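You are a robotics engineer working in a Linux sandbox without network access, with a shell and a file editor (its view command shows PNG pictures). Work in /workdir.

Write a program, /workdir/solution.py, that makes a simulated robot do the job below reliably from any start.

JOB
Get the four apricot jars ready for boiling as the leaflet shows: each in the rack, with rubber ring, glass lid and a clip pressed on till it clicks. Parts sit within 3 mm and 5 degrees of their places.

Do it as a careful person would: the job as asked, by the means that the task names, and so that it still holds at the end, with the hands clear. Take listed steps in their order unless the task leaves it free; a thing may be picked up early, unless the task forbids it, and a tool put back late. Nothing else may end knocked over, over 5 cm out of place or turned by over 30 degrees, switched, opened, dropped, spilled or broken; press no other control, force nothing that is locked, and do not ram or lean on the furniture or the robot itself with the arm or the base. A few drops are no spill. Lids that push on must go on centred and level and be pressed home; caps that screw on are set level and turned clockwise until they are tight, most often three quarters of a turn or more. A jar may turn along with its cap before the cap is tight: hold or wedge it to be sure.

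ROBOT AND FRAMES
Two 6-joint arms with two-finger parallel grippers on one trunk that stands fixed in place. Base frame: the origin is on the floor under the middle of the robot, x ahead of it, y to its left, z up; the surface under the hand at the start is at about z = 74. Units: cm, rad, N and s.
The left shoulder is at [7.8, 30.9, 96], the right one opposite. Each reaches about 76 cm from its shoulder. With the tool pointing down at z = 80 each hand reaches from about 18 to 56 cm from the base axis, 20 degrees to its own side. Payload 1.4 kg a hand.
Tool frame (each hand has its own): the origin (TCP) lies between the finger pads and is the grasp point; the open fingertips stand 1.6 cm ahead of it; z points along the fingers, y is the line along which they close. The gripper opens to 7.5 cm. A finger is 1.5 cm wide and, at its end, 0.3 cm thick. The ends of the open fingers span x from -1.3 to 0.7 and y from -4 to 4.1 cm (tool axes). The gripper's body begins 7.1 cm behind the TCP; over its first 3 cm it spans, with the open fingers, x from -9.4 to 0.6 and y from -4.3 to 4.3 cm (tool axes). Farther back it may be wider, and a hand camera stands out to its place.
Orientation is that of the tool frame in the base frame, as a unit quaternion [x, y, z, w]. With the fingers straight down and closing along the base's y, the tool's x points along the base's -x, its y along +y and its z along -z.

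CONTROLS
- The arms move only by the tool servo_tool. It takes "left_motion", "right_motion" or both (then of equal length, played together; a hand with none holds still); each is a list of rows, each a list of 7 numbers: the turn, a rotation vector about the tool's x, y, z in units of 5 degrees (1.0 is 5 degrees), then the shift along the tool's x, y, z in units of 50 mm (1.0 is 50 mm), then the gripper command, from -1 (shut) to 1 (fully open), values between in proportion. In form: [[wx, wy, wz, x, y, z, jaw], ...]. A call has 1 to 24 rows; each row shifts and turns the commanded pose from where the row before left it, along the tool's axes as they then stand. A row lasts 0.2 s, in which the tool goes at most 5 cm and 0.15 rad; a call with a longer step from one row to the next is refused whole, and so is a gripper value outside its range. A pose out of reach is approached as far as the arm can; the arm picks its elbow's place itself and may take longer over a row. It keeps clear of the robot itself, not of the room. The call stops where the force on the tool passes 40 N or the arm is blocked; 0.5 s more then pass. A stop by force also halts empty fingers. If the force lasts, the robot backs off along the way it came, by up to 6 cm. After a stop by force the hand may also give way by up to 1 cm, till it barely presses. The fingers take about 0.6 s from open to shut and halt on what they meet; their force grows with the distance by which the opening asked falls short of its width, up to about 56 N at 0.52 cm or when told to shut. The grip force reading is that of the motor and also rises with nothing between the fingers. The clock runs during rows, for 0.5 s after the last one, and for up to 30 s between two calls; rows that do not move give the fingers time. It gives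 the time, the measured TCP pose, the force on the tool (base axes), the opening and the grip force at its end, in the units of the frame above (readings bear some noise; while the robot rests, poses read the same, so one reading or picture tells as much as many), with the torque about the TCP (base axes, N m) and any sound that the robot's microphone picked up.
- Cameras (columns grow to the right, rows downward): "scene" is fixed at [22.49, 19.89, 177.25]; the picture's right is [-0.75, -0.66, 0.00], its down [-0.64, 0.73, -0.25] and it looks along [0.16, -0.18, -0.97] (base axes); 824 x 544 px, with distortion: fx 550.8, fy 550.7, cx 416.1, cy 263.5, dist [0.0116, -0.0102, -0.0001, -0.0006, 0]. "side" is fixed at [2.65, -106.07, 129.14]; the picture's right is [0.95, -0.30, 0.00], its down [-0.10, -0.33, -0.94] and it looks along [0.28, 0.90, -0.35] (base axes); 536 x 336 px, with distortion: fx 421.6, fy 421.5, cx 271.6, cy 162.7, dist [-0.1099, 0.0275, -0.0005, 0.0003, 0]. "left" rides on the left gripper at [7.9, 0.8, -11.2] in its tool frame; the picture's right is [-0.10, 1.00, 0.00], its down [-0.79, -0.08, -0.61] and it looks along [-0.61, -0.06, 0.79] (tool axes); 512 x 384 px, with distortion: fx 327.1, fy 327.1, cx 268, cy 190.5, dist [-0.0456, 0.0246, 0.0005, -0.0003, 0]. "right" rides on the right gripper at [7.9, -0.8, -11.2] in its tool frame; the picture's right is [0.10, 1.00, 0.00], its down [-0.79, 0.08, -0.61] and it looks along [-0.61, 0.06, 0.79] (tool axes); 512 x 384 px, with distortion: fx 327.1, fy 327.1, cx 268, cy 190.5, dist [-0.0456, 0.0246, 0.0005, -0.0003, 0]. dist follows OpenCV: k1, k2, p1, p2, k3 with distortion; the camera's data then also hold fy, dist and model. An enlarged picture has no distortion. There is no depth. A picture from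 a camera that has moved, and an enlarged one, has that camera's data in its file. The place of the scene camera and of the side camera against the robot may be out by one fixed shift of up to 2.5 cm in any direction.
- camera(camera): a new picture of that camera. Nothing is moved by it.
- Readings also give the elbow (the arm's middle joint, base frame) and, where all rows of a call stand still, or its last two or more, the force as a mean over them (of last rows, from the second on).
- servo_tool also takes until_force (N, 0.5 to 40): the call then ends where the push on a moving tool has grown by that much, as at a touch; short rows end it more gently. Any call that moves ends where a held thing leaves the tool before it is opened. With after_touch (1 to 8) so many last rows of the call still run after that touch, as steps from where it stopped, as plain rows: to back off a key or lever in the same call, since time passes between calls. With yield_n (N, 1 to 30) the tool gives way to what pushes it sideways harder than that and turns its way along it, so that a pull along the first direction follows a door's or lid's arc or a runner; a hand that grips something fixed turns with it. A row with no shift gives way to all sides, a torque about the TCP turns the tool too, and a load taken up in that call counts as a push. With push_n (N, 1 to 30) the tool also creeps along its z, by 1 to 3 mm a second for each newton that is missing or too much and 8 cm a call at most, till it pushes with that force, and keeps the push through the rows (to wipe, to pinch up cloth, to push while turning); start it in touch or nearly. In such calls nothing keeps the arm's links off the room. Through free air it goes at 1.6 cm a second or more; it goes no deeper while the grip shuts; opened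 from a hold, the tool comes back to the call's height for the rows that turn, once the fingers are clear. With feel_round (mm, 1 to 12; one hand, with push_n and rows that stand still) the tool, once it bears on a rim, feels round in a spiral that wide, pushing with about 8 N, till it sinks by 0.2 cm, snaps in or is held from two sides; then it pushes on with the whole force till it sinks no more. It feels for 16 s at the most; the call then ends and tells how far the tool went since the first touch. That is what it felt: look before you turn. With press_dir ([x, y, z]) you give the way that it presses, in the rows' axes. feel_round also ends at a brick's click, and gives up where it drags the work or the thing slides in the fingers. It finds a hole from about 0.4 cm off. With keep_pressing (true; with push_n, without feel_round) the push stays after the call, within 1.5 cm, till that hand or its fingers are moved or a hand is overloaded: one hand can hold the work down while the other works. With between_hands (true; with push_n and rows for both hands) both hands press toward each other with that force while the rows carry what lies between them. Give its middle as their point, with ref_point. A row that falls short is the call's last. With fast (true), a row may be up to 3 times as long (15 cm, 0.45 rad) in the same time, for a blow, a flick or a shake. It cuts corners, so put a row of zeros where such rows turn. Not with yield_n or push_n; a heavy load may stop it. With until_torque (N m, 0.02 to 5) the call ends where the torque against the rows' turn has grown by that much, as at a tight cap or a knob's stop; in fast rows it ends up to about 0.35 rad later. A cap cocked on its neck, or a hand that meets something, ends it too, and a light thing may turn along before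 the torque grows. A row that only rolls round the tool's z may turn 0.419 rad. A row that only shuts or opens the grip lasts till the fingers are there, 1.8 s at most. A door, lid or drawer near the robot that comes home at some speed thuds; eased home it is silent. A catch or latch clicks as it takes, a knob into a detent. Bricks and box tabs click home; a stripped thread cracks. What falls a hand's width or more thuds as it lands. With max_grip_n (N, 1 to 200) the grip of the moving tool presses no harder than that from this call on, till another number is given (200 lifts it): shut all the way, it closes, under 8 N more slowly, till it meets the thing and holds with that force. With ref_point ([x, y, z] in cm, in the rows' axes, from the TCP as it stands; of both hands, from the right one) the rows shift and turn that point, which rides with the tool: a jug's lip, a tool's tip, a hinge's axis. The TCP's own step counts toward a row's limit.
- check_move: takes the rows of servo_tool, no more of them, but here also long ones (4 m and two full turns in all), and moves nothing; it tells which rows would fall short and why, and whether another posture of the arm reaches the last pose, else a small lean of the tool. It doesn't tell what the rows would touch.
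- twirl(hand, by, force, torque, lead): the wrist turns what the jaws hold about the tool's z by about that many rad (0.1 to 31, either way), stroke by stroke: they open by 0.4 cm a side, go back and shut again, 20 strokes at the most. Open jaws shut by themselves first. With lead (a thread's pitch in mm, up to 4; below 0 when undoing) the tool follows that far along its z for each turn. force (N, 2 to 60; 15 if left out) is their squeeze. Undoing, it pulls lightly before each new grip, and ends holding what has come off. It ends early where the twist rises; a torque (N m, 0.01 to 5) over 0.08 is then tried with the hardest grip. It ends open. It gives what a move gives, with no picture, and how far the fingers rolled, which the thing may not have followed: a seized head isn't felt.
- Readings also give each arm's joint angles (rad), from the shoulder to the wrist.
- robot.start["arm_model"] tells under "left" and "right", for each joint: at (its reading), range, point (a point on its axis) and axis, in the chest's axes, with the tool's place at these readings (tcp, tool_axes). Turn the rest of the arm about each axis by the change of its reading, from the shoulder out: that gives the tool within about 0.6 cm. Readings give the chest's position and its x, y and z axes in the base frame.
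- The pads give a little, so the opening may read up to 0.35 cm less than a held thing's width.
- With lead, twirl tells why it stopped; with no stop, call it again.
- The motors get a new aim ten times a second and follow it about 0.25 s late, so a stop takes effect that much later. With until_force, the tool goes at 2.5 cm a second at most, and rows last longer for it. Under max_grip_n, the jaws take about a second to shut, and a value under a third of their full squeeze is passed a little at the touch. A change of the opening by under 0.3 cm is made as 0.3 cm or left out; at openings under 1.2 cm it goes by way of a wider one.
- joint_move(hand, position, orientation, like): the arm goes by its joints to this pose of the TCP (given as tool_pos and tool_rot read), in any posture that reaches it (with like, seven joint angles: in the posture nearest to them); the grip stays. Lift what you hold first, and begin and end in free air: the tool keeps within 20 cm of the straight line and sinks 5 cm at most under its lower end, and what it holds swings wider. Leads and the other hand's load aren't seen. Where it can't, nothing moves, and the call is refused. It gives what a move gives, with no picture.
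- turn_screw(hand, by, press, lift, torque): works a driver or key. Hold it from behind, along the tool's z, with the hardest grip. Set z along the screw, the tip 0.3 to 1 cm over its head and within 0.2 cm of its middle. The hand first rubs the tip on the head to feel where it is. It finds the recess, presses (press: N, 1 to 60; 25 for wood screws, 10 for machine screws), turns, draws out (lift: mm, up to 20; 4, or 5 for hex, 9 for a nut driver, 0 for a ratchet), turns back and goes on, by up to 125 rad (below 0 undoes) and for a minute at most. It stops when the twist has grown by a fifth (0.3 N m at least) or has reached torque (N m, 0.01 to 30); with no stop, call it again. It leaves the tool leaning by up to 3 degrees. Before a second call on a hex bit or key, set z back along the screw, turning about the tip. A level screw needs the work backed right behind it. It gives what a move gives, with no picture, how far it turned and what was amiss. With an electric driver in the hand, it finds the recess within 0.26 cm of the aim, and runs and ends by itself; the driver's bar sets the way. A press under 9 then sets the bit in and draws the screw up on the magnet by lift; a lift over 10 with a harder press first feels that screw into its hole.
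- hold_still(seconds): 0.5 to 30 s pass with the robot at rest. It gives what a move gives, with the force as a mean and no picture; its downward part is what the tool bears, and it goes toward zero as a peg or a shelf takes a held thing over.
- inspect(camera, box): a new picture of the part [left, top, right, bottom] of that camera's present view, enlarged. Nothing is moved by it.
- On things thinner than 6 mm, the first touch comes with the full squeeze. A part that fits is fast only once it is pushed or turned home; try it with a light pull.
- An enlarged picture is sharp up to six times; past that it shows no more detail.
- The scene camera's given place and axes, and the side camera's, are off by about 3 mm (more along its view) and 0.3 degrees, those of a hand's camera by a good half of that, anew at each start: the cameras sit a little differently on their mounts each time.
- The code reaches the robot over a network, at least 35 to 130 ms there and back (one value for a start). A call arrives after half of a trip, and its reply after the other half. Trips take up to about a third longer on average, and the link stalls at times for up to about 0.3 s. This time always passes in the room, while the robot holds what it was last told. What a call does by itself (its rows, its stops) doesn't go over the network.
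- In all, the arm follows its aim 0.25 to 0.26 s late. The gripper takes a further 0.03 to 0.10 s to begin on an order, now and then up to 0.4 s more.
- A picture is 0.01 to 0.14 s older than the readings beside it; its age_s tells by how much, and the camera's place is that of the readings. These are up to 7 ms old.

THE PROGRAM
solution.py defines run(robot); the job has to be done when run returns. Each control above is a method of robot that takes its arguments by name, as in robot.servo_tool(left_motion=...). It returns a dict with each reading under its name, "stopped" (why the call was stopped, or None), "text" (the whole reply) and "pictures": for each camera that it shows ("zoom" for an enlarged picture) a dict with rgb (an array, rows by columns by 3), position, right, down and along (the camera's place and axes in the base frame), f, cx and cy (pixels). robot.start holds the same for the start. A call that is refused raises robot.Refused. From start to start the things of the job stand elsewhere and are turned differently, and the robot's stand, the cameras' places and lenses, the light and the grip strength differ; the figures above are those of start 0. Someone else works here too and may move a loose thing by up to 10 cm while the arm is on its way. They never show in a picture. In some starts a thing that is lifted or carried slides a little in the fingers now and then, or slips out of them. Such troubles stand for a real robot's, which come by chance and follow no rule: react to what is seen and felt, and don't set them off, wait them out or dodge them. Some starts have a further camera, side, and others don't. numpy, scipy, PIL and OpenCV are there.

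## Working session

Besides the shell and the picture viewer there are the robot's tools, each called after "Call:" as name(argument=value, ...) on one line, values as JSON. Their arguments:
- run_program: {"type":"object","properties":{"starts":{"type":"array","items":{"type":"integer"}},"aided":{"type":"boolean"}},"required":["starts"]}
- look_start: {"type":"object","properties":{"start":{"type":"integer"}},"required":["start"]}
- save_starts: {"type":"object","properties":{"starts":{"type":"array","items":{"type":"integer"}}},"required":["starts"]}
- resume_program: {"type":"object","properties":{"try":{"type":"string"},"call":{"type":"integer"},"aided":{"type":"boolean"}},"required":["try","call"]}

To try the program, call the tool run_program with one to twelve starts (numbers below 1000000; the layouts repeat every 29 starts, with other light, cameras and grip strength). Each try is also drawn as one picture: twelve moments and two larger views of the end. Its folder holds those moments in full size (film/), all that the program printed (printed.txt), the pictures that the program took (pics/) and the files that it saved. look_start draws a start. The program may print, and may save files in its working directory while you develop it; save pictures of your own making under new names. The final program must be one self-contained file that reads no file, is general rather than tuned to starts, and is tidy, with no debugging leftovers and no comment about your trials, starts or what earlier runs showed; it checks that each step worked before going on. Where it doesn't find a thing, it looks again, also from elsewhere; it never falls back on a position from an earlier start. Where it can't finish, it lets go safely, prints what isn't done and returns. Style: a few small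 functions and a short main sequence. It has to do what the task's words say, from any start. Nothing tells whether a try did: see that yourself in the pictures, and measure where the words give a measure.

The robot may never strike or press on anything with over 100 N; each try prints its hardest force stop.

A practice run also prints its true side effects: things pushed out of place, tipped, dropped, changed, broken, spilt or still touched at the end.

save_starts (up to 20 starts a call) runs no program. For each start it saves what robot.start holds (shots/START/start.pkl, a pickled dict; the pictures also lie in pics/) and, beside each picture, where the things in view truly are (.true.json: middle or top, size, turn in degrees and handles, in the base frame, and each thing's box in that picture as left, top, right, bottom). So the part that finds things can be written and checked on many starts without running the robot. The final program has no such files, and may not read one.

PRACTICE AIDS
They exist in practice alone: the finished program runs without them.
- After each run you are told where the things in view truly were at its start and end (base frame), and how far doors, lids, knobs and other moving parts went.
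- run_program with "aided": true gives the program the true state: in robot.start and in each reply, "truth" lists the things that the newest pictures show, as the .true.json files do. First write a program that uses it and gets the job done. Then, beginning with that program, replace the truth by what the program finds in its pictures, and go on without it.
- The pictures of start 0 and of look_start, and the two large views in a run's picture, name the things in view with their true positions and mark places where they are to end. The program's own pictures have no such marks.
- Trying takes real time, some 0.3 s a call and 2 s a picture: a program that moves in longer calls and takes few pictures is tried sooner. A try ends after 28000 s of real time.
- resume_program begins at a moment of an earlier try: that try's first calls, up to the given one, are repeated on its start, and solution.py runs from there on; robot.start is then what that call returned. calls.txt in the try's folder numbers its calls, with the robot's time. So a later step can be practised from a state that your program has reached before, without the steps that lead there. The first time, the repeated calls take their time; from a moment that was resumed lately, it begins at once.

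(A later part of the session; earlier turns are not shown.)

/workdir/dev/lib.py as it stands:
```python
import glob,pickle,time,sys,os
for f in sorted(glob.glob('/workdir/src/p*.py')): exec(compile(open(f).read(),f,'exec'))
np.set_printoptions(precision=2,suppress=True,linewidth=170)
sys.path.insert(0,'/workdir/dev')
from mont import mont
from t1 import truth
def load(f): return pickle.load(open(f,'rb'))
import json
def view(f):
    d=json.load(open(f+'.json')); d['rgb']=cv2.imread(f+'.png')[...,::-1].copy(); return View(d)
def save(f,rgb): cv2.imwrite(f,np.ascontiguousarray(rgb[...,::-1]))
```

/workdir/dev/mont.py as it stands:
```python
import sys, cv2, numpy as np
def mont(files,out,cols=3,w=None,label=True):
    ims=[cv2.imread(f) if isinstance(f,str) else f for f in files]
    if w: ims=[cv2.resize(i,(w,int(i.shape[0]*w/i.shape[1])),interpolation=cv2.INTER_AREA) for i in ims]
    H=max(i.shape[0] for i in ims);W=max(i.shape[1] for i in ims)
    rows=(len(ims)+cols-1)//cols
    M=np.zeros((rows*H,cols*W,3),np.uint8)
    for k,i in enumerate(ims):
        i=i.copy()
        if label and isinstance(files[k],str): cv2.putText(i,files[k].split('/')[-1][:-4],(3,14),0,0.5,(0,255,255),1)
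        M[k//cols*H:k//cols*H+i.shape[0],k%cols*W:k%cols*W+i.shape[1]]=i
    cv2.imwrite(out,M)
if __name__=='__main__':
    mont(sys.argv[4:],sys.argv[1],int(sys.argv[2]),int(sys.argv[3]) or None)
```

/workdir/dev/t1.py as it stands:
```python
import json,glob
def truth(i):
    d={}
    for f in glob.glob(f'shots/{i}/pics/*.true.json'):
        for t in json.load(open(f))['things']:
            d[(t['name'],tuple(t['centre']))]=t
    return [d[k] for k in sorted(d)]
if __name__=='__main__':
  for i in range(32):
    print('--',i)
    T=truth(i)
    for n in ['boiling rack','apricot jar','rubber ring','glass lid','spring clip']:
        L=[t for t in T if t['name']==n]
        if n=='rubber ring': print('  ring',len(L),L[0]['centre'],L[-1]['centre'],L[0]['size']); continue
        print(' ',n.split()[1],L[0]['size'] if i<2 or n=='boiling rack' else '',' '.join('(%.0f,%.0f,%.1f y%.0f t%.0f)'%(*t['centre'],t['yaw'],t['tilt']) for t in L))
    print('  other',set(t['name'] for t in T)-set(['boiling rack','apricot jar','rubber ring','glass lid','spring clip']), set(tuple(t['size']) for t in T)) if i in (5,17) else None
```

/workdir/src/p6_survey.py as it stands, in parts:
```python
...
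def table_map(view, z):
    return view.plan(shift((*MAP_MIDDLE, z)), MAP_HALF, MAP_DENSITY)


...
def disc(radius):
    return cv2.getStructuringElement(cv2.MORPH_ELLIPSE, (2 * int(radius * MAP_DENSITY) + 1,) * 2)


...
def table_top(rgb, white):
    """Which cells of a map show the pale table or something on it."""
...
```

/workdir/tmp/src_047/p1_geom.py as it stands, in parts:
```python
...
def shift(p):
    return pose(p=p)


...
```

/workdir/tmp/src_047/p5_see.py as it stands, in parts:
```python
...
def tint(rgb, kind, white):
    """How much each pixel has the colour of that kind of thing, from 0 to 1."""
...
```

```bash
cd /workdir; cat src/p8*.py
```

```text
# ---------------------------------------------------------------- getting to know the arms

def park(room, arm):
    if room.rack is None:
        arm.resync()
        arm.go(PARK[arm.side])
    elif norm(arm.miss(PARK[arm.side])) > 6:
        travel(room, arm, PARK[arm.side])


def find_fingers(arm):
    """Correct the camera's mount by where the open fingers show in its picture."""
    tips = search(arm.look(apply(arm.T, CUBE * [1, 4.8, 2])), "fingers", [arm.T], 0.8, [0.003] * 3 + [0.4] * 3)
    if tips.score > 0.45:
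        arm.mount = inv(tips.T) @ arm.T @ arm.mount


def outlooks(room, arm):
    """Roomy poses from which the hand's camera sees the rack, with their joint angles."""
    middle, obstacles, found = room.rack[:3, 3], room.obstacles(), []
    for yaw, back, z, lean in itertools.product(YAWS, (0, 7, 14, 22, 30), (88, 95), (0.1, 0.35, 0.6)):
        T = aim(yaw, lean, middle * [1, 1, 0] + rot(Z * yaw) @ [-back, 0, z])
        u, view = arm.solve(T, 0.2), View(arm.wide.picture, T @ arm.mount)
        if u is not None and view.inside(view.project(middle), 70) and min(clearance(T, OPEN, obstacles)) > 5:
            found.append((u, T))
    return found


def sight_rack(room, arm, trust, zoom=True):
    """The hand camera's true pose and its weight, judged by the rack's holes; None if too few show."""
    view = arm.look(apply(room.rack, circle(12, 0)) if zoom else None)
    match = match_holes(view, room.rack, trust)
    if match is None or len(match[0]) < 12:
        return None
    arm.white = white_of(view, room.rack) if not arm.sightings else arm.white
    return camera_from_holes(view, room.rack, *match)


def calibrate(room, arm, count):
    """Learn the arm's errors from looks at the rack out of postures that differ as much as they can."""
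    find_fingers(arm)
    options, visited = outlooks(room, arm), []
    while options and len(arm.sightings) < count and len(visited) < count + 4:
        if arm.sightings:
            u, T = max(options, key=lambda option: min(norm((option[0] - other) * [1.5, 1.5, 1.5, 1, 1, 0.6]) for other in visited))
        else:
            u, T = min(options, key=lambda option: norm(option[1][:3, 3] - room.rack[:3, 3] - Z * 30) + 5 * abs(option[0][5]))
        options = [option for option in options if norm(option[0] - u) > 0.2]
        visited.append(u)
        with contextlib.suppress(Trouble):
            travel(room, arm, T)
            sighting = sight_rack(room, arm, 1.0 if arm.sightings else 0.2, zoom=bool(arm.sightings))
            if sighting:
                arm.learn(*sighting)
    park(room, arm)


def look_around(room, kind):
    """Search with the hands' cameras for what the fixed camera does not show."""
    for arm, y in [(room.left, 32), (room.right, -28)][::1 if kind in ("jar", "ring") else -1]:
        for yaw in np.array([-1.6, -0.8, 0, 0.8, 1.6]) * np.sign(y):
            if room.missing(kind):
                with contextlib.suppress(Trouble):
                    travel(room, arm, aim(yaw, 0.15, (33, y, 95)))
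                    room.find(arm, arm.look(), [kind], 2)
        park(room, arm)


# ---------------------------------------------------------------- taking and setting down

LYING = {"jar": [np.eye(3), rot(Y * np.pi / 2), rot(X * np.pi / 2)], "ring": [np.eye(3)], "lid": [np.eye(3)], "clip": [rot(X * roll * DEG) for roll in (0, 65, 90, -65, -90, 180)]}
DROP = {"jar": -0.2, "ring": 1.05, "lid": 0.1, "clip": 0.1}
IN_VIEW = {"jar": 0.75, "ring": 1.0, "lid": 1.0, "clip": 1.0}
GATE = {"jar": 3.6, "ring": 1.5, "lid": 1.8, "clip": 3.0}


def close_up(arm, kind, T):
    return arm.look(Thing(kind, T).middle + CUBE * [4.3, 4.3, 4.5 if kind == "jar" else 2])


def locate(arm, kind, T, within=1.5, others=()):
    """The thing expected at T, or else in one of the other poses, as the hand's camera sees it from here, or None."""
    view = close_up(arm, kind, T)
    thing = recognise(view, kind, [T], within, CLOSELY)
    if len(others) and thing.score < 0.45:
        thing = likeliest_of([thing, recognise(view, kind, [T, *others], within, FREELY)])
    return thing if thing.score > SURE else None


def expect(arm, thing, within):
    seen = locate(arm, thing.kind, thing.T, within)
    if seen is None:
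        raise Trouble("a %s is not where it was seen" % thing.kind)
    return seen


def vantage(room, arm, hover, points, share):
    """The nearest pose behind a hover from which the hand's camera sees that share of the points."""
    ahead, obstacles = unit((hover @ arm.mount)[:3, 2] * [1, 1, 0]), cKDTree(room.obstacles())

    def rate(T):
        view, way = View(arm.wide.picture, T @ arm.mount), norm(T - hover)
        free = way == 0 or arm.solve(T, 0.03) is not None and leeway(arm, T, obstacles) > 1.2
        return min(view.inside(view.project(points), 8).mean(), share) - 0.015 * way - (not free)

    return best([shift(Z * up - ahead * back) @ hover for back in range(0, 21, 2) for up in (0, 4)], rate)[1]


def sink(arm, T, point, height):
    """From a hover, bring a point of the hand to that height straight above where T has it."""
    for limit in (1.5 * DEG, 2.3 * DEG):
        if arm.skew(T, point) > limit:
            arm.go(arm.above(T, point, max(height + 1.5, -arm.miss(T, point)[2])))
    above = arm.above(T, point, height)
    stopped = arm.stroke(above, point)
    arm.trim(above, point)
    return stopped


def lower(arm, T, point, gate):
    """Straight down from a hover till the point of the hand is where T has it, lined up at the gate's height."""
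    stopped = sink(arm, T, point, gate) or arm.stroke(T, point, speed=0.7)
    if not stopped and arm.miss(T, point)[2] < -0.15:
        stopped = arm.stroke(T, point)
    if stopped or arm.miss(T, point)[2] < -0.6:
        raise Trouble("the %s hand met something on its way down" % arm.side)
    arm.trim(T, point, tries=2)


def rise(arm, height, point=(0, 0, 0)):
    arm.stroke(shift(Z * height) @ arm.T, point, speed=1.5)
    arm.resync()


def sits(thing, seat, play):
    """Whether a thing is level and down in its seat, and no farther than play from its middle."""
    off = thing.middle - Thing(thing.kind, seat).middle
    return norm(off[:2]) < play and abs(off[2]) < 0.85 and thing.tilt < 4.5 * DEG


def found_seated(room, thing):
    """Note a thing as seated if it turns out to sit in a holder that was left in doubt."""
    for holder in list(room.touched):
        if room.due(holder) == thing.kind != "clip" and sits(thing, room.seat(thing.kind, holder), 0.7):
            room.settle(thing, holder)
    return thing.holder is not None


def approach(room, arm, thing, T, pad):
    """Hover over a thing with the hand at T in its frame; tells whether it lies as was thought."""
    travel(room, arm, vantage(room, arm, arm.above(thing.T @ T, pad, HOVER), thing.points, IN_VIEW[thing.kind]))
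    others = [Thing(thing.kind, resting(thing.kind, R, thing.foot)) for R in rests(thing.kind)]
    seen = locate(arm, thing.kind, thing.T, 2.5, [other.T for other in others if thing.kind == "clip" or lying(other) == lying(thing)])
    if seen is None or any(clash(seen, other) for other in room.things if other is not thing):
        room.distrust(thing)
        raise Trouble("a %s is not where it was seen" % thing.kind)
    change, thing.T, thing.score = inv(thing.T) @ seen.T, seen.T, seen.score
    return not found_seated(room, thing) and norm(change[:3, 3]) < 2 and norm(rotvec(change)) < 14 * DEG


def open_gap(arm, ring, grip):
    """Push a ring against its peg, so that a finger fits in on the other side."""
    lower(arm, ring.T @ astride(grip), grip.pad, 2.0)
    arm.jaws(5.8, rows=2)
    arm.jaws(6.6)
    rise(arm, 3.0, grip.pad)
    arm.jaws(grip.opening)
    arm.go(arm.above(ring.T @ grip.T, grip.pad, 4.5))
    arm.stroke(arm.above(ring.T @ grip.T, grip.pad, 2.5), grip.pad)
    ring.T = expect(arm, ring, 1.5).T


def take_hold(room, arm, thing, grip):
    """Shut the fingers on a thing; from here on it is the arm's load."""
    arm.jaws(0, grip.force)
    if not grip.widths[0] < arm.width < grip.widths[1]:
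        arm.jaws(grip.opening, rows=2)
        room.distrust(thing)
        raise Trouble("the fingers missed a %s" % thing.kind)
    held = inv(arm.T) @ thing.T
    if thing.kind == "clip":
        across = held[:3, np.abs(held[1, :3]).argmax()]
        held = shift(grip.pad) @ turn(np.cross(across, Y) * np.sign(across[1])) @ shift(-grip.pad) @ held
    arm.source = thing
    arm.load, arm.grip = Thing(thing.kind, shift(-Y * apply(held @ grip.T, grip.pad)[1]) @ held), grip
    room.things = [other for other in room.things if other is not thing]


def pick(room, arm, thing, grip):
    """Lift a thing; False if it lay otherwise than was thought, so that the move has to be planned again."""
    arm.jaws(OPEN if thing.kind == "ring" else grip.opening)
    if not approach(room, arm, thing, astride(grip) if thing.kind == "ring" else grip.T, grip.pad):
        return False
    if thing.kind == "ring":
        open_gap(arm, thing, grip)
        if found_seated(room, thing):
            return False
    elif thing.kind != "jar":
        sink(arm, thing.T @ grip.T, grip.pad, 3.0)
        thing.T = (locate(arm, thing.kind, thing.T, 1.0) or thing).T
    lower(arm, thing.T @ grip.T, grip.pad, 1.5 if thing.kind == "ring" else 2.5)
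    take_hold(room, arm, thing, grip)
    rise(arm, 4.0, grip.pad)
    return True


def check_load(arm):
    """See how the load sits in the fingers now."""
    load, T, pad = arm.load, arm.T, shift(arm.grip.pad)
    view = close_up(arm, load.kind, T @ load.T)
    slides = ([np.eye(4)] + [shift(way) for way in (0.6 * X, -0.6 * X, -0.6 * Z, 0.6 * Z, 1.2 * Z)]
              + [pad @ turn(axis * angle) @ inv(pad) for axis in ([Y, X] if load.kind == "ring" else [Y])
                 for angle in (0.2, -0.2, 0.45, -0.45)])
    fits = [fit(view, load.kind, T @ slide @ load.T, [0.05, 0.08, 0.05, 0.3, 0.08, 0.3], T[:3, :3]) for slide in slides]
    seen = max(fits, key=lambda thing: thing.score + 0.03 * (thing is fits[0]))
    if seen.score < 0.17 or seen.colour < 0.06 or arm.width < arm.grip.widths[0]:
        raise Trouble("a %s has slipped in the fingers" % load.kind)
    if load.kind == "jar" and lying(arm.source):
        seen = likeliest_of(both_ways(view, seen))
    load.T = inv(T) @ seen.T


def hold_over(room, arm, goal):
    travel(room, arm, arm.above(goal @ inv(arm.load.T), arm.load.T[:3, 3], HOVER + (arm.load.kind == "clip")))
    check_load(arm)


def carry(room, arm, goals):
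    """Bring the load over the handiest of the goals, and return that one."""
    rating, goal = best_goal(room, arm, arm.load, arm.load.T, arm.grip.opening, goals)
    if rating == -np.inf:
        raise Trouble("the %s cannot be set down as it is held" % arm.load.kind)
    hold_over(room, arm, goal)
    if (arm.T @ arm.load.T)[:3, 2] @ goal[:3, 2] < 0:
        raise Trouble("the %s is held the wrong way round" % arm.load.kind)
    return goal


def release(room, arm):
    """Let go of the load and rise; it is a loose thing again."""
    thing = Thing(arm.load.kind, arm.T @ arm.load.T, 1.0)
    arm.jaws(max(arm.grip.opening, 1.6), rows=2)
    arm.load = None
    room.things.append(thing)
    rise(arm, HOVER - 0.5, arm.grip.pad)
    return thing


def set_down(room, arm, goals):
    goal = carry(room, arm, goals)
    lower(arm, goal @ inv(arm.load.T), arm.load.T[:3, 3], 2.5)
    thing = release(room, arm)
    thing.T = settled(thing.kind, goal)


def hand_over(room, holder):
    """Pass the clip from the right hand to the left, which takes it across its legs; returns its goals."""
    giver, taker = room.right, room.left
    check_load(giver)
    grip, goals = plan_take(room, holder)
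    travel(room, giver, plan_meeting(room, grip))
    check_load(giver)
    clip = Thing("clip", giver.T @ giver.load.T)
    taker.jaws(OPEN)
    travel(room, taker, taker.above(clip.T @ grip.T, grip.pad, HOVER))
    clip = expect(taker, clip, 2.5)
    sink(taker, clip.T @ grip.T, grip.pad, 3.5)
    clip = expect(taker, clip, 1.0)
    lower(taker, clip.T @ grip.T, grip.pad, 2.5)
    take_hold(room, taker, clip, grip)
    giver.jaws(4.0, rows=2)
    giver.load = None
    giver.go(giver.T @ shift(-Z * 7), speed=2)
    park(room, giver)
    return goals


# ---------------------------------------------------------------- putting the jars together

def true_seat(room, arm, kind, holder):
    """The seat's place as the hand's camera shows it: by the rack's holes for a jar, else by the part below."""
    seat = room.seat(kind, holder)[:3, 3]
    if kind == "jar":
        travel(room, arm, vantage(room, arm, arm.T, apply(room.rack, DISC), 0.6))
        sighting = sight_rack(room, arm, 0.3)
        place = sighting and apply(arm.T @ arm.mount @ inv(sighting[0]), seat)
    else:
        below = room.stack(holder)[-1]
        seen, top = locate(arm, below.kind, below.T, 1.0), JAR_TOP * (below.kind == "jar")
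        place = apply(seen.T, Z * top) + Z * (SEAT[kind] - SEAT[below.kind] - top) if seen and seen.tilt < 5.5 * DEG else None
    if place is None or norm(place - seat) > 1.3:
        room.doubt(holder)
        raise Trouble("the seat for a %s is not where it was" % kind)
    return place


def press(arm):
    """Push the held clip straight down, harder and harder, till it is heard to snap on; then let up."""
    point = arm.load.T[:3, 3]
    arm.stroke(shift(-Z * 0.8) @ arm.T, point)
    start, touch = arm.u, arm.T
    for force in range(5, 30, 3):
        stopped = arm.bear(start, point, [force] * 3)
        if arm.snapped or stopped or norm(arm.miss(touch, point)[:2]) > 0.5 + 0.025 * force:
            break
    arm.bear(start, point, force * (not stopped) * np.array([0.6, 0.3, 0.1, 0, 0]))


def slip_over(arm, T):
    """Lower the held clip till it hovers just over the lid's middle; False if a leg lands on the lid's edge."""
    hooks = apply(arm.load.T, -Z * 2.1)
    sink(arm, T, hooks, GATE["clip"])
    halfway = arm.above(T, hooks, 1.1)
    if arm.stroke(halfway, hooks, speed=0.7) or arm.miss(halfway, hooks)[2] < -0.6:
        return False
    close = shift(Z * 0.4) @ T
    arm.stroke(close, arm.load.T[:3, 3])
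    arm.trim(close, arm.load.T[:3, 3], tries=3)
    return True


def snap_on(room, arm, holder, goal):
    """Line the clip up from close above and press it on. It only takes in the lid's very middle."""
    arm.snapped, nudge = False, np.zeros(3)
    along, across = iter([0, 0.15, -0.15, 0.28, -0.28]), iter([0, 0.2, -0.2])
    while np.isfinite(nudge).all():
        sink(arm, goal @ inv(arm.load.T), arm.load.T[:3, 3], GATE["clip"] + 0.5)
        check_load(arm)
        goal = pose(goal[:3, :3], true_seat(room, arm, "clip", holder))
        if slip_over(arm, goal @ shift(nudge) @ inv(arm.load.T)):
            press(arm)
            nudge[1] = next(across, np.nan)
        else:
            nudge[0] = next(along, np.nan)
        if arm.snapped:
            return
        rise(arm, GATE["clip"] + 1.0 + (goal - arm.T @ arm.load.T)[2, 3], arm.load.T[:3, 3])
    raise Trouble("a clip did not snap on")


def seat_load(room, arm, holder):
    """Bring the load down into its seat, a clip till it snaps on; returns its pose there."""
    kind = arm.load.kind
    goal = carry(room, arm, turned(room.seat(kind, holder), kind))
    goal = pose(goal[:3, :3], true_seat(room, arm, kind, holder))
    if norm((goal - arm.T @ arm.load.T)[:2, 3]) > 1.6:
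        hold_over(room, arm, goal)
    room.touched.add(holder)
    if kind == "clip":
        snap_on(room, arm, holder, goal)
    else:
        lower(arm, shift(Z * DROP[kind]) @ goal @ inv(arm.load.T), arm.load.T[:3, 3], GATE[kind])
    return goal


def install(room, arm, holder):
    """Put the load in its seat and check that it sits there. If it lies askew it counts as loose."""
    goal = seat_load(room, arm, holder)
    thing = release(room, arm)
    if thing.kind != "clip":
        travel(room, arm, vantage(room, arm, arm.T, thing.points, IN_VIEW[thing.kind]))
        leaning = [resting(thing.kind, R, Thing(thing.kind, goal).foot) for R in rests(thing.kind)[:9]]
        seen = locate(arm, thing.kind, goal, 1.5, leaning)
        if seen is None:
            raise Trouble("a %s is not where it was put" % thing.kind)
        thing.T = seen.T
    if thing.kind == "clip" or sits(thing, goal, 0.8 if thing.kind == "jar" else 0.4):
        room.settle(thing, holder)


def advance(room, kind, holder):
    """Make one move towards getting a thing of that kind into the holder."""
    if not room.loose(kind):
        look_around(room, kind)
    if not room.loose(kind):
        room.mirages = []
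    move = plan(room, kind, holder)
    park(room, move.arm.other)
    if not pick(room, move.arm, move.thing, move.grip):
        return
    arm, goals = (move.arm, move.goals) if move.goals else (room.left, hand_over(room, holder))
    if norm(goals[0][:3, 3] - room.seat(kind, holder)[:3, 3]) < 1:
        install(room, arm, holder)
    else:
        set_down(room, arm, goals)


def clear_hands(room):
    """After a trouble: get both hands out of the way and empty."""
    for arm in (room.right, room.left):
        if arm.T[2, 3] < 92:
            arm.jaws(arm.asked)
            rise(arm, 6.5)
        if arm.load and arm.width < arm.grip.widths[0]:
            arm.load = None
        if arm.load:
            with contextlib.suppress(Trouble):
                check_load(arm)
            put_aside(room, arm)
        park(room, arm)


def put_aside(room, arm):
    """Set the load down on a free spot, as near as may be to where it came from."""
    load = arm.load
    lie = [rot(Z * yaw) @ R for yaw in YAWS for R in LYING[load.kind]]
    for spot in itertools.islice(free_spots(room, load, arm.source.middle[:2]), 20):
        rating, goal = best_goal(room, arm, load, load.T, arm.grip.opening, [resting(load.kind, R, spot) for R in lie])
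        if rating > -np.inf:
            travel(room, arm, arm.above(goal @ inv(load.T), load.T[:3, 3], 4))
            arm.stroke(goal @ inv(load.T), load.T[:3, 3], speed=0.7)
            release(room, arm)
            return
    raise Trouble("there is no place for the %s in the %s hand" % (load.kind, arm.side))
```

```bash
cd /workdir; cat src/p9*.py; cat dev/harness.py; cat dev/stub.sh
```

```text
# ---------------------------------------------------------------- the job

PATIENCE = 24


def open_steps(room):
    """What is left to do, in the leaflet's order; the far holders come first."""
    far = np.zeros(len(HOLDERS)) if room.rack is None else norm(apply(room.rack, HOLDERS) - room.left.base, axis=1)
    return [(kind, holder) for level, kind in enumerate(KINDS) for holder in np.argsort(-far).tolist()
            if len(room.stack(holder)) <= level]


def get_ready(room):
    """With the hands empty and parked, find the things; get to know the arms if that is not done yet."""
    clear_hands(room)
    room.survey()
    for arm in (room.left, room.right):
        if len(arm.sightings) < 4:
            calibrate(room, arm, 7)


def run(robot):
    room, ready, tries = Room(robot), False, collections.Counter()
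    while open_steps(room) and tries[open_steps(room)[0]] < PATIENCE:
        step = open_steps(room)[0]
        room.unease = 0.04 * min(tries[step], 10)
        tries[step] += 1
        try:
            if ready:
                advance(room, *step)
            else:
                get_ready(room)
            ready = True
        except (Trouble, robot.Refused) as trouble:
            print(trouble)
            ready = False
    with contextlib.suppress(Trouble, robot.Refused):
        clear_hands(room)
    print("not done:", open_steps(room)) if open_steps(room) else print("all four jars are ready")
import lib, traceback, copy
from lib import *
G=lib.__dict__
class S: pass
st=S(); st.n=0; st.truth=[]; st.t=0; st.cp=0; st.room=None; st.off=np.zeros(3); st.t0=time.time(); st.pics=True
def log(*a):
    with open('log.txt','a') as f: print('%4d'%st.n,*a,file=f)
class Count:
    def __init__(s,r): s.r=r; s.start=r.start; s.Refused=r.Refused
    def __getattr__(s,k):
        f=getattr(s.r,k)
        def g(**kw):
            out=f(**kw); st.n+=1; st.t=out.get('t',st.t)
            if out.get('truth') and out.get('pictures'): st.truth=out['truth']
            for l in out.get('text','').split('\n'):
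                if l.startswith('heard'): log('   SOUND',l)
                elif k=='servo_tool' and l.strip() and not l.startswith(('t:','left_','right_','chest')) and 'stopped in' not in l and 'joints allow' not in l and 'stops so far' not in l: log('   TEXT',l[:260])
            if out.get('stopped'): log('   STOP',out['stopped'])
            return out
        return g
def bbc(th): return apply(th.T,{'jar':Z*4.2,'clip':-Z*0.87}.get(th.kind,0*Z))
def true_near(kind,p):
    L=[t for t in st.truth if t['name'].split()[-1]==kind]
    t=min(L,key=lambda t:norm(np.array(t['centre'])+st.off-p),default=None)
    return None if t is None or norm(np.array(t['centre'])+st.off-p)>3 else dict(t,p=np.array(t['centre'])+st.off)
def hook(name,after=None,before=None,owner=None):
    f=getattr(owner,name) if owner else G[name]
    def g(*a,**k):
        if before: before(*a,**k)
        r=f(*a,**k)
        if after: after(r,*a,**k)
        return r
    if owner: setattr(owner,name,g)
    else: G[name]=g
st.hist=[]
def after_search(th,view,kind,*a,**k): st.last=(view,th); st.hist=st.hist[-12:]+[st.last]
hook('search',after_search); hook('recognise',after_search)
def overlay(tag):
    view,th=st.last; im=np.ascontiguousarray(view.rgb[...,::-1]); p,_=outline(th.kind,apply(inv(th.T),view.T[:3,3]))
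    for q in view.project(apply(th.T,p)): cv2.circle(im,tuple(int(c) for c in np.clip(q,-999,2999)*8),7,(0,255,0),-1,cv2.LINE_AA,3)
    os.makedirs('ov',exist_ok=True); cv2.imwrite('ov/%04d_%s.jpg'%(st.n,tag),im)
def after_locate(r,arm,kind,T,*a,**k):
    th=st.last[1]; t=true_near(kind,bbc(th)); who=sys._getframe(2).f_code.co_name; who=sys._getframe(3).f_code.co_name if who in ('g','expect') else who
    log('  see %-10s %-4s s%.2f'%(who,kind,th.score),'d',th.T[:3,3]-T[:3,3],'r%.0f tilt %.1f'%(norm(rotvec(inv(T)@th.T))/DEG,th.tilt/DEG),*(('err',bbc(th)-t['p'],'T',t['tilt']) if t else ()),'' if r else 'NONE')
    overlay(who+'_'+kind); dump(who+'_'+kind,st.last[0],guess=T,found=th.T,tool=arm.T)
hook('locate',after_locate)
st.fits=[]; st.nf=10
def after_fit(r,view,*a,**k): st.fits=st.fits+[(view,r)] if len(st.fits)<st.nf else st.fits
hook('fit',after_fit)
def dump(tag,view,**k):
    os.makedirs('dump',exist_ok=True); pickle.dump(dict(pic=view.picture,T=view.T,white=view.white,truth=st.truth,off=st.off,**k),open('dump/%04d_%s.pkl'%(st.n,tag),'wb'))
_cl=G['check_load']
def check_load(arm):
    old=arm.load.T.copy(); st.fits=[]; st.nf=14 if arm.load.kind=="ring" else 10
    try: _cl(arm)
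    finally:
        k=max(range(st.nf),key=lambda k:st.fits[k][1].score+0.03*(k==0)); st.last=(st.fits[k][0],Thing(arm.load.kind,arm.T@arm.load.T,st.fits[k][1].score)); th=st.last[1]; t=true_near(th.kind,bbc(th)); new=inv(arm.T)@th.T
        log('  load %s #%d s%.2f (%.2f) w%.2f'%(th.kind,k,th.score,st.fits[0][1].score,arm.width),'d',apply(new,SHAPE[th.kind].mean(0))-apply(old,SHAPE[th.kind].mean(0)),'r',(rotvec(new@inv(old))/DEG).round(0),'tilt %.1f'%(th.tilt/DEG),*(('err',bbc(th)-t['p'],'T',t['tilt']) if t else ())); overlay('load_'+th.kind); dump('load_'+th.kind,st.last[0],tool=arm.T,old=old,found=th.T)
G['check_load']=check_load
_tr=G['travel']
def travel(room,arm,goal):
    try: _tr(room,arm,goal)
    except Trouble as e: log('  TRAVEL',e,'goal',goal[:3,3],arm.solve(goal,-0.04),'at',arm.T[:3,3],arm.u); raise
G['travel']=travel
def after_identify(r,room,cam,kinds,spot):
    st.last=max([h for h in st.hist if h[0] is st.hist[-1][0]],key=lambda l:l[1].score); th=st.last[1]; kind=th.kind; t=true_near(kind,bbc(th))
    if not r or th.score<0.3 or (t and (norm(bbc(th)-t['p'])>1.3 or abs(t['tilt']-th.tilt/DEG)>15)): log('  id',kind,r,'s%.2f'%th.score,th.middle,'tilt %.0f'%(th.tilt/DEG),*(('err',bbc(th)-t['p'],t['tilt']) if t else ())); overlay('id_'+kind)
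hook('identify',after_identify,owner=Room)
def after_rack(r,room):
    t=[t for t in st.truth if 'rack' in t['name']]
    if t and not st.off.any(): st.off=np.r_[room.rack[:2,3]-t[0]['centre'][:2],0]
    log('rack',room.rack[:3,3],'%.1f'%(heading(room.rack[:3,0])/DEG),st.off)
hook('find_rack',after_rack,owner=Room)
hook('survey',lambda r,room: log('SURVEY',[(k,len(room.loose(k)),room.missing(k)) for k in KINDS]),owner=Room)
def before_learn(arm,C,W): st.inn=((C@inv(arm.mount))[:3,3]-arm.T[:3,3],rotvec(inv(arm.T)@C@inv(arm.mount))/DEG)
hook('learn',lambda r,arm,C,W: log('  cal',arm.side,arm.T[:3,3].round(0),*st.inn,'fit',np.array([norm(arm.misfit(s,arm.error)) for s in arm.sightings]).round(1)),before_learn,owner=Arm)
hook('find_fingers',lambda r,arm: log('fingers',arm.side,'%.2f'%st.last[1].score,(inv(arm.T)@st.last[1].T)[:3,3]))
def lean_of(T): return 'yaw %.0f lean %.0f'%(heading(T[:3,1])/DEG-90,np.arccos(-T[2,2])/DEG)
hook('plan',lambda m,room,kind,holder: log('PLAN',kind,holder,m.arm.side,m.thing.middle.round(1),'tilt %.0f'%(m.thing.tilt/DEG),lean_of(m.thing.T@m.grip.T),'r%.1f'%m.rating,*(() if m.goal is None else ('to',m.goal[:3,3].round(1),lean_of(m.goal@m.grip.T))),'t %.0f cpu %.0f'%(st.t,time.process_time())))
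hook('plan_meeting',lambda r,room,grip: log('  handover',r[:3,3],lean_of(r),'take lean %.2f'%-grip.T[2,0]))
hook('lower',lambda r,arm,T,point,gate: log('  lowered miss',arm.miss(T,point),(rotvec(T@inv(arm.T))/DEG).round(1),'F',arm.reply[arm.side+'_contact_force']))
hook('slip_over',lambda r,arm,T: log('  slip',r,arm.miss(T,arm.load.T[:3,3]),(rotvec(T@inv(arm.T))/DEG).round(1),'F',arm.reply[arm.side+'_contact_force']))
hook('take_hold',lambda r,room,arm,thing,grip: log('  hold',arm.side,arm.width,'miss',arm.miss(thing.T@grip.T,grip.pad)))
hook('true_seat',lambda r,room,arm,kind,holder: log('  seat d',r-room.seat(kind,holder)[:3,3]))
def after_bear(r,arm,start,point,forces): log('    bear %.0f'%forces[0],apply(forward(arm.u,arm.base),point)-apply(forward(start,arm.base),point),arm.reply[arm.side+'_contact_force'])
hook('bear',after_bear,owner=Arm)
_take=G['take_hold']
def take_hold(room,arm,thing,grip):
    j=Arm.jaws
    def jaws(s,w,*a,**k):
        if w: 
            log('  MISSED width',s.width,'F',s.reply[s.side+'_contact_force']); st.n-=1; v=arm.look(); os.makedirs('ov',exist_ok=True); save('ov/%04d_missed.jpg'%st.n,v.rgb); st.n+=1
        j(s,w,*a,**k)
    Arm.jaws=jaws
    try: _take(room,arm,thing,grip)
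    finally: Arm.jaws=j
G['take_hold']=take_hold
def after_install(r,room,arm,holder):
    if room.things[-1].holder is None: return log('  ASKEW',room.things[-1].kind)
    th=room.stack(holder)[-1]; t=true_near(th.kind,bbc(th)); j=true_near('jar',room.seat('jar',holder)[:3,3]+Z*4.2)
    if t: log('  DONE',th.kind,'true off',t['p']-bbc(th) if th.kind=='jar' or not j else t['p']-j['p'],'tilt',t['tilt'],'yaw',t['yaw'] if th.kind=='clip' else '')
hook('install',after_install)
def checkpoint(room,*a):
    r=room.scene.robot; objs=(room.scene,room.left,room.right)
    for o in objs: o.robot=None
    c=copy.deepcopy(room)
    for o in objs: o.robot=r
    for o in (c.scene,c.left,c.right): o.wide.rgb=o.wide.rgb[...,:0]; o.wide.picture=dict(o.wide.picture,rgb=o.wide.rgb); o.wide.cache={}
    os.makedirs('cp',exist_ok=True); pickle.dump((c,st.off),open('cp/%d.pkl'%st.n,'wb'))
hook('advance',before=checkpoint)
st.troubles=0
def _print(*a):
    log('TROUBLE/PRINT',*a); st.troubles+=1
    if st.troubles>st.most: log('END t %.0f cpu %.0f wall %.0f'%(st.t,time.process_time(),time.time()-st.t0)); raise Enough
class Enough(BaseException): pass
G['print']=_print
def run(robot,resume=None,limit=None,most=3,trace=True,moves=None,fresh=False):
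    st.trace=trace
    if moves:
        st.moves=0
        def cnt(*a):
            st.moves+=1
            if st.moves>moves: raise Enough
        hook("advance",before=cnt)
    st.most=most
    robot=Count(robot)
    if limit:
        f=G['open_steps']; G['open_steps']=lambda room: [s for s in f(room) if limit(s)]
    if resume:
        room,st.off=load('/workdir/runs/%s/cp/%d.pkl'%resume); st.n=resume[1]
        for o in (room.scene,room.left,room.right): o.robot=robot
        room.left.other,room.right.other=room.right,room.left
        if not hasattr(room,'fixtures'): room.fixtures=np.r_[room.leaflet,fence(room.mats)]
        for a in (room.left,room.right):
            if fresh: a.lead=np.outer([0,1,-1],FRICTION)
            if isinstance(a.lead,dict): a.lead=np.array([0*FRICTION,a.lead[1],a.lead[-1]]); a.way=a.way.astype(int); a.snapped=False
        cls=G['Room']; gr=G['get_ready']; G['Room']=lambda robot: room; G['get_ready']=lambda room: G.update(Room=cls,get_ready=gr)
    try: G['run'](robot)
    except Enough: pass
    except Exception: log(traceback.format_exc()); raise
    finally: log('END t %.0f cpu %.0f wall %.0f'%(st.t,time.process_time(),time.time()-st.t0))
def survey_only(robot):
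    robot=Count(robot); st.most=99
    room=Room(robot)
    for arm in (room.left,room.right): arm.resync(); arm.go(PARK[arm.side])
    room.survey()
    for t in room.things:
        tr=true_near(t.kind,bbc(t)); log(t.kind,t.middle.round(1),'s%.2f c%.2f tilt %.0f'%(t.score,t.colour,t.tilt/DEG),*(('err',(bbc(t)-tr['p']).round(1),tr['tilt']) if tr else ('NOTRUTH',)))
    st.n=0; checkpoint(room)
def at_press(robot,resume,fn):
    """run till the press, checkpoint there, then call fn(room,arm)"""
    def press(arm,*a):
        checkpoint(st.room); fn(st.room,arm,*a); raise Enough
    G['press']=press; hook('advance',before=lambda room,*a: setattr(st,'room',room))
    run(robot,resume=resume,most=1)
def from_cp(robot,resume,fn):
    robot=Count(robot); st.most=99
    room,st.off=load('/workdir/runs/%s/cp/%d.pkl'%resume); st.n=resume[1]; st.room=room
    for o in (room.scene,room.left,room.right): o.robot=robot
    fn(room)
st.trace=False
def cmd_of(arm):
    c=inverse(arm.command,arm.base); return None if c is None else ((c-arm.u)*1000).round(0)
def tau_of(arm):
    T=forward(arm.u,arm.base); J=[]
    for n in np.eye(6)*1e-5:
        U=forward(arm.u+n,arm.base); J.append(np.r_[(U-T)[:3,3]/100,rotvec(U@inv(T))]/1e-5)
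    return (-np.array(J)@np.r_[arm.reply[arm.side+'_contact_force'],arm.reply[arm.side+'_ft_torque']]/STIFFNESS*1000).round(0)
def after_follow(r,arm,path,**k):
    if st.trace and len(path):
        who=sys._getframe(2).f_code.co_name
        log('     f %-7s n%d'%(who,len(path)),'want',((path[-1]-st.u0)*1000).round(0),'short',((path[-1]-arm.u)*1000).round(0),'p',arm.T[:3,3].round(2),'cmd',cmd_of(arm),'F',arm.reply[arm.side+'_contact_force'])
hook('follow',after_follow,lambda arm,*a,**k: setattr(st,'u0',arm.u),owner=Arm)
def far_test(robot):
    robot=Count(robot); st.most=99
    arm=Arm(robot,'left'); arm.resync()
    for u0 in ([-0.44,0.95,0.71,0.99,0.07,0.2],[-0.44,1.05,0.55,0.99,0.07,0.2]):
        u0=np.array(u0); arm.follow(arm.line(arm.u,u0,3.5)); c=inverse(arm.command,arm.base)
        log('at',arm.u,cmd_of(arm),tau_of(arm))
        base=arm.u.copy()
        for d in ([0,0,0],[0,0,0],[31,0,0],[68,4,-35],[68,4,-35],[40,0,-15],[40,-15,-15],[40,-30,-15],[40,-45,-15],[40,-30,-15],[40,-15,-15],[40,0,-15],[40,15,-15],[40,30,-15],[40,45,-15],[0,30,0],[-30,30,20],[-60,30,40],[-30,30,20]):
            c=base+np.r_[0,d,0,0]/1000; T=forward(c,arm.base); arm.send([T,T])
            log(d,'u',((arm.u-base)*1000).round(0)[1:4],'cmd-u',cmd_of(arm)[1:4],'tau',tau_of(arm)[1:4],'F',arm.reply['left_contact_force'],arm.reply['left_joint angles'])
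def far_test(robot):
    robot=Count(robot); st.most=99
    arm=Arm(robot,'left'); arm.resync(); out=[]
    for u0 in ([-0.44,0.95,0.71,0.99,0.07,0.2],[-0.44,0.45,1.5,0.7,0.07,0.2]):
        u0=np.array(u0); arm.follow(arm.line(arm.u,u0,3.5))
        base=arm.u.copy(); box=[200,120,328,216]; first=None
        for d in ([0,0,0],[0,0,0],[31,0,0],[68,4,-35],[68,4,-35],[40,0,-15],[40,-15,-15],[40,-30,-15],[40,-45,-15],[40,-30,-15],[40,-15,-15],[40,0,-15],[40,15,-15],[40,30,-15],[40,45,-15],[0,30,0],[-30,30,20]):
            c=base+np.r_[0,d,0,0]/1000; T=forward(c,arm.base); arm.send([T,T])
            r=robot.inspect(camera='left',box=box); v=View(r['pictures']['zoom'])
            out.append(dict(d=d,u=arm.u,base=base,read=arm.read,joints=arm.reply['left_joint angles'],pic=v.picture,T=v.T))
    pickle.dump(out,open('far.pkl','wb'))
def path_test(robot):
    robot=Count(robot); st.most=99; st.trace=True
    room=Room(robot); arm=room.right
    for a in (room.left,room.right): a.resync(); a.go(PARK[a.side])
    goal=np.array([0.07,0.93,1.17,1.09,-0.29,1.08]); start=arm.u
    path=arm.line(arm.u,goal,3.5)
    for u in path: log(u,forward(u,arm.base)[:3,3])
    r=arm.follow(path); log('fast',r,arm.u)
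    for c in robot.start['pictures']: robot.camera(camera=c)
    arm.resync(); arm.go(PARK['right'])
    for k in range(0,len(path),2):
        r=arm.follow(path[k:k+2]); log('slow',k,r,arm.u)
        if r: break
def path_test(robot):
    robot=Count(robot); st.most=99; st.trace=True
    room=Room(robot); a=room.left
    a.resync(); room.right.resync()
    for u in ([-0.9,0.0,1.45,0.2,0,0],[-1.2,0.0,1.45,0.6,0,0]):
        a.follow(list(a.u+(np.array(u)-a.u)*k/12 for k in range(1,13))); log(a.T@a.mount)
        robot.camera(camera='left'); robot.camera(camera='side')
def path_test(robot):
    robot=Count(robot); st.most=99; st.trace=True
    room=Room(robot); a=room.left
    a.resync(); room.right.resync(); room.right.go(PARK['right'])
    for u in ([-1.1,0.0,1.45,0.75,0,0],[-1.1,-0.8,2.2,0.6,0,0]):
        a.follow(list(a.u+(np.array(u)-a.u)*k/12 for k in range(1,13))); log(a.T@a.mount)
        robot.camera(camera='left'); robot.camera(camera='side')
#!/bin/bash
cat > /workdir/solution.py <<F
import os; os.environ['OMP_NUM_THREADS']='1'; os.environ['OPENBLAS_NUM_THREADS']='1'
import sys; sys.path.insert(0,'/workdir/dev')
import harness
def run(robot): harness.$1
F
/workdir/dev/py -c "import solution" && echo stub ok
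```

```bash
cd /workdir; cat dev/lib.py | head -60; cat dev/dry.py | head -80; ls runs/049_start39/pics | head; cat tmp/a.py | head -60
```

```text
import glob,pickle,time,sys,os
for f in sorted(glob.glob('/workdir/src/p*.py')): exec(compile(open(f).read(),f,'exec'))
np.set_printoptions(precision=2,suppress=True,linewidth=170)
sys.path.insert(0,'/workdir/dev')
from mont import mont
from t1 import truth
def load(f): return pickle.load(open(f,'rb'))
import json
def view(f):
    d=json.load(open(f+'.json')); d['rgb']=cv2.imread(f+'.png')[...,::-1].copy(); return View(d)
def save(f,rgb): cv2.imwrite(f,np.ascontiguousarray(rgb[...,::-1]))
# ideal-arm dry run of the whole job
import lib, builtins
from lib import *
G=lib.__dict__
out=[]
def P(*a): out.append(' '.join(str(x) for x in a))
def lean_of(T): return 'yaw %.0f lean %.0f'%(wrap(heading(T[:3,1])-np.pi/2)/DEG,np.arccos(-T[2,2])/DEG)
class Rob: pass
def make(i,seed=0):
    rng=np.random.default_rng(100*seed+i)
    rb=Rob(); rb.start=load(f'shots/{i}/start.pkl'); r=Room(rb); T=truth(i)
    f='/workdir/tmp/fix%d.pkl'%i
    rk=[t for t in T if 'rack' in t['name']][0]; r.rack=pose(rot(Z*rk['yaw']*DEG),(*rk['centre'][:2],PLATE))
    if not os.path.exists(f):
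        w=View(rb.start['pictures']['scene']); jr=[t for t in json.load(open(f'shots/{i}/pics/000_scene.true.json'))['things'] if t['name'].split()[-1] in ('ring','lid')]
        fit_=least_squares(lambda x:(View(w.picture,shift(x)@w.given).project(np.array([t['centre'] for t in jr]))-np.array([np.reshape(t['box'],(2,2)).mean(0) for t in jr])).ravel(),np.zeros(3))
        w.T=shift(fit_.x)@w.given; w.white=white_of(w,r.rack)
        pickle.dump((find_mats(w),find_leaflet(w,r.rack)),open(f,'wb'))
    r.mats,r.leaflet=load(f)
    fix={6:(65.5,2,-2),14:(63.7,-9,-5),23:(59.7,0,-2),24:(57.7,1,0)}.get(i)
    if fix: r.leaflet=apply(pose(rot(Z*fix[2]*DEG),(fix[0],r.rack[1,3]+fix[1],TABLE)),[(0.45*z,y,z) for z in np.arange(0,30,1.8) for y in np.arange(-22,23,1.8)])
    r.fixtures=np.r_[r.leaflet,fence(r.mats)]
    for t in T:
        k=t['name'].split()[-1]
        if k=='rack': continue
        R=rot(Z*t['yaw']*DEG)
        if k=='clip': R=rot(Z*np.pi*rng.integers(2))@R@rot(X*t['tilt']*DEG)
        elif t['tilt']>45: R=R@rot(X*t['tilt']*DEG*rng.choice([-1,1]))
        elif t['tilt']>3:
            c=np.array(t['centre']); m=min(r.mats,key=lambda m:norm(m[0][:3,3]-c)); q=(c-m[0][:3,3])@m[0][:3,:2]; ax=np.argmax(np.abs(q)-m[1]); o=m[0][:3,ax]*np.sign(q[ax]); R=rot(np.cross(Z,o)*t['tilt']*DEG)
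        r.things.append(Thing(k,resting(k,R,np.r_[t['centre'][:2],t['foot_top_z'][0]]),1.0))
    while r.missing('clip'):
        c=r.loose('clip')[0].middle+np.r_[rng.uniform(-5,25),rng.uniform(-10,10),0]; c[2]=r.floor(c)
        th=Thing('clip',resting('clip',rot(Z*rng.uniform(0,7))@rot(X*np.pi/2),c),1.0)
        if cKDTree(r.obstacles()).query(th.points)[0].min()>3 and c[0]<60 and c[1]>-38 and np.ptp(r.floor(th.points))==0: r.things.append(th)
    if os.environ.get('FAR'):
        k,x=os.environ['FAR'].split(); th=max(r.loose(k),key=lambda t:t.middle[0]); th.T=shift(X*(float(x)-th.middle[0]))@th.T
        th.T=resting(k,np.eye(3),np.r_[th.middle[:2],r.floor(th.middle)])
    r.pegs=[t.points for t in r.loose('ring')]
    for a in (r.left,r.right): a.u=a.solve(PARK[a.side]); a.unsure=False
    return r
N=collections.Counter()
def follow(s,path,**k):
    N['rows']+=len(path); N['calls']+=1+len(path)//24
    if len(path): s.u=np.array(path[-1])
    return False
def jaws(s,w,force=200,rows=1): N['calls']+=1; s.asked=w; s.width=w if w else s.want
Arm.follow=follow; Arm.jaws=jaws; Arm.resync=lambda s: None; Arm.send=lambda s,*a,**k: False
_th=G['take_hold']
def take_hold(room,arm,thing,grip): arm.want=np.mean(grip.widths); _th(room,arm,thing,grip)
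G['take_hold']=take_hold
def locate(arm,kind,T,*a,**k):
    N['calls']+=1; v=View(arm.wide.picture,arm.T@arm.mount); s=v.inside(v.project(Thing(kind,T).points)).mean()
    if s<0.7 and kind!='jar' or s<0.3: P('   poor view',sys._getframe(1).f_code.co_name,kind,'%.2f'%s)
    return Thing(kind,T,1.0)
G['locate']=locate; G['check_load']=lambda arm: N.update(['calls']); G['press']=lambda arm: setattr(arm,'snapped',True)
G['sight_rack']=lambda room,arm,*a,**k: (arm.T@arm.mount,None); Room.survey=lambda s: None
_pl=G['plan']
def plan(room,k,h):
    m=_pl(room,k,h); N['moves']+=1
    if V: P(k,h,m.arm.side,m.thing.middle.round(0),'t%.0f'%(m.thing.tilt/DEG),lean_of(m.thing.T@m.grip.T),'r%.1f'%m.rating,*(() if m.goal is None else ('to',m.goal[:3,3].round(0),lean_of(m.goal@m.grip.T))))
    return m
G['plan']=plan
_ph=G['plan_meeting']
def plan_meeting(room,g):
    T=_ph(room,g)
    if V: P('    HO',T[:3,3].round(0),lean_of(T),'take',lean_of(T@room.right.load.T@g.T),'%.2f'%np.arccos(-g.T[2,2]))
    return T
G['plan_meeting']=plan_meeting
V=os.environ.get('V')
def job(i,seed=0):
    N.clear(); r=make(i,seed); t0=time.time()
    while open_steps(r) and N['moves']<40:
        k,h=open_steps(r)[0]; n=len(open_steps(r))
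        try: advance(r,k,h)
        except Trouble as e:
            import traceback; tb=[f.name for f in traceback.extract_tb(sys.exc_info()[2])][2:]
            P('  !',k,h,e,'/'.join(tb),[t.middle.round(0) for t in r.loose(k)] if 'taken' in str(e) else '')
            for o in (r.scene,r.left,r.right): o.robot=None
            pickle.dump(r,open('/workdir/tmp/fail%d_%s.pkl'%(i,k),'wb'))
000_left.json
000_left.png
000_right.json
000_right.png
000_scene.json
000_scene.png
000_side.json
000_side.png
006_scene.json
006_scene.png
from lib import *
d=load('runs/049_start66/dump/0217_approach_ring.pkl'); v=View(d['pic'],d['T'],d['white']); print(v.rgb.shape, d['pic'].keys())
print(v.project(d['guess'][:3,3]), v.project(np.array([58,7.3,82.5])), d['found'][:3,3], d['guess'][:3,3])
th=search(v,'ring',[shift([3,-1,0])@d['guess']],4,FREELY); print(th.score,th.T[:3,3],th.tilt/DEG, v.project(th.T[:3,3]))
print([ (t['name'],t['centre']) for t in d['truth'] if 'ring' in t['name']], d['off'])
```

```bash
cd /workdir; cat > tmp/a.py <<'E'
from lib import *
v=view('runs/049_start39/pics/006_scene')
room,off=load(sorted(glob.glob('runs/049_start39/cp/*.pkl'))[0])
v.T=shift(Z*room.scene.lift)@v.given; v.white=room.scene.white
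rgb=table_map(v,MID_HEIGHT['jar'])
def raw(rgb,white):
    logs = np.log(cv2.GaussianBlur(np.float32(rgb), (0, 0), 1) + 8)
    change = logs - np.median(logs[logs.mean(2) >= np.median(logs[rgb.any(2)].mean(1))], 0)
    return np.uint8((change.mean(2) > -0.55) & (np.ptp(change, axis=2) < 0.22) | (tint(rgb, "mat", white) > 0.5))
a=cv2.morphologyEx(raw(rgb,v.white),cv2.MORPH_OPEN,disc(0.8)); b=table_top(rgb,v.white)
save('tmp/o.png',np.concatenate([rgb,rgb*a[...,None],rgb*b[...,None]],1))
print([(m[0][:3,3],m[1]) for m in room.mats])
E
dev/py tmp/a.py
```

```text
[(array([49.83, 29.75, 74.8 ]), array([ 8.75, 15.17])), (array([ 49.83, -19.58,  74.8 ]), array([15.33,  9.42]))]
```

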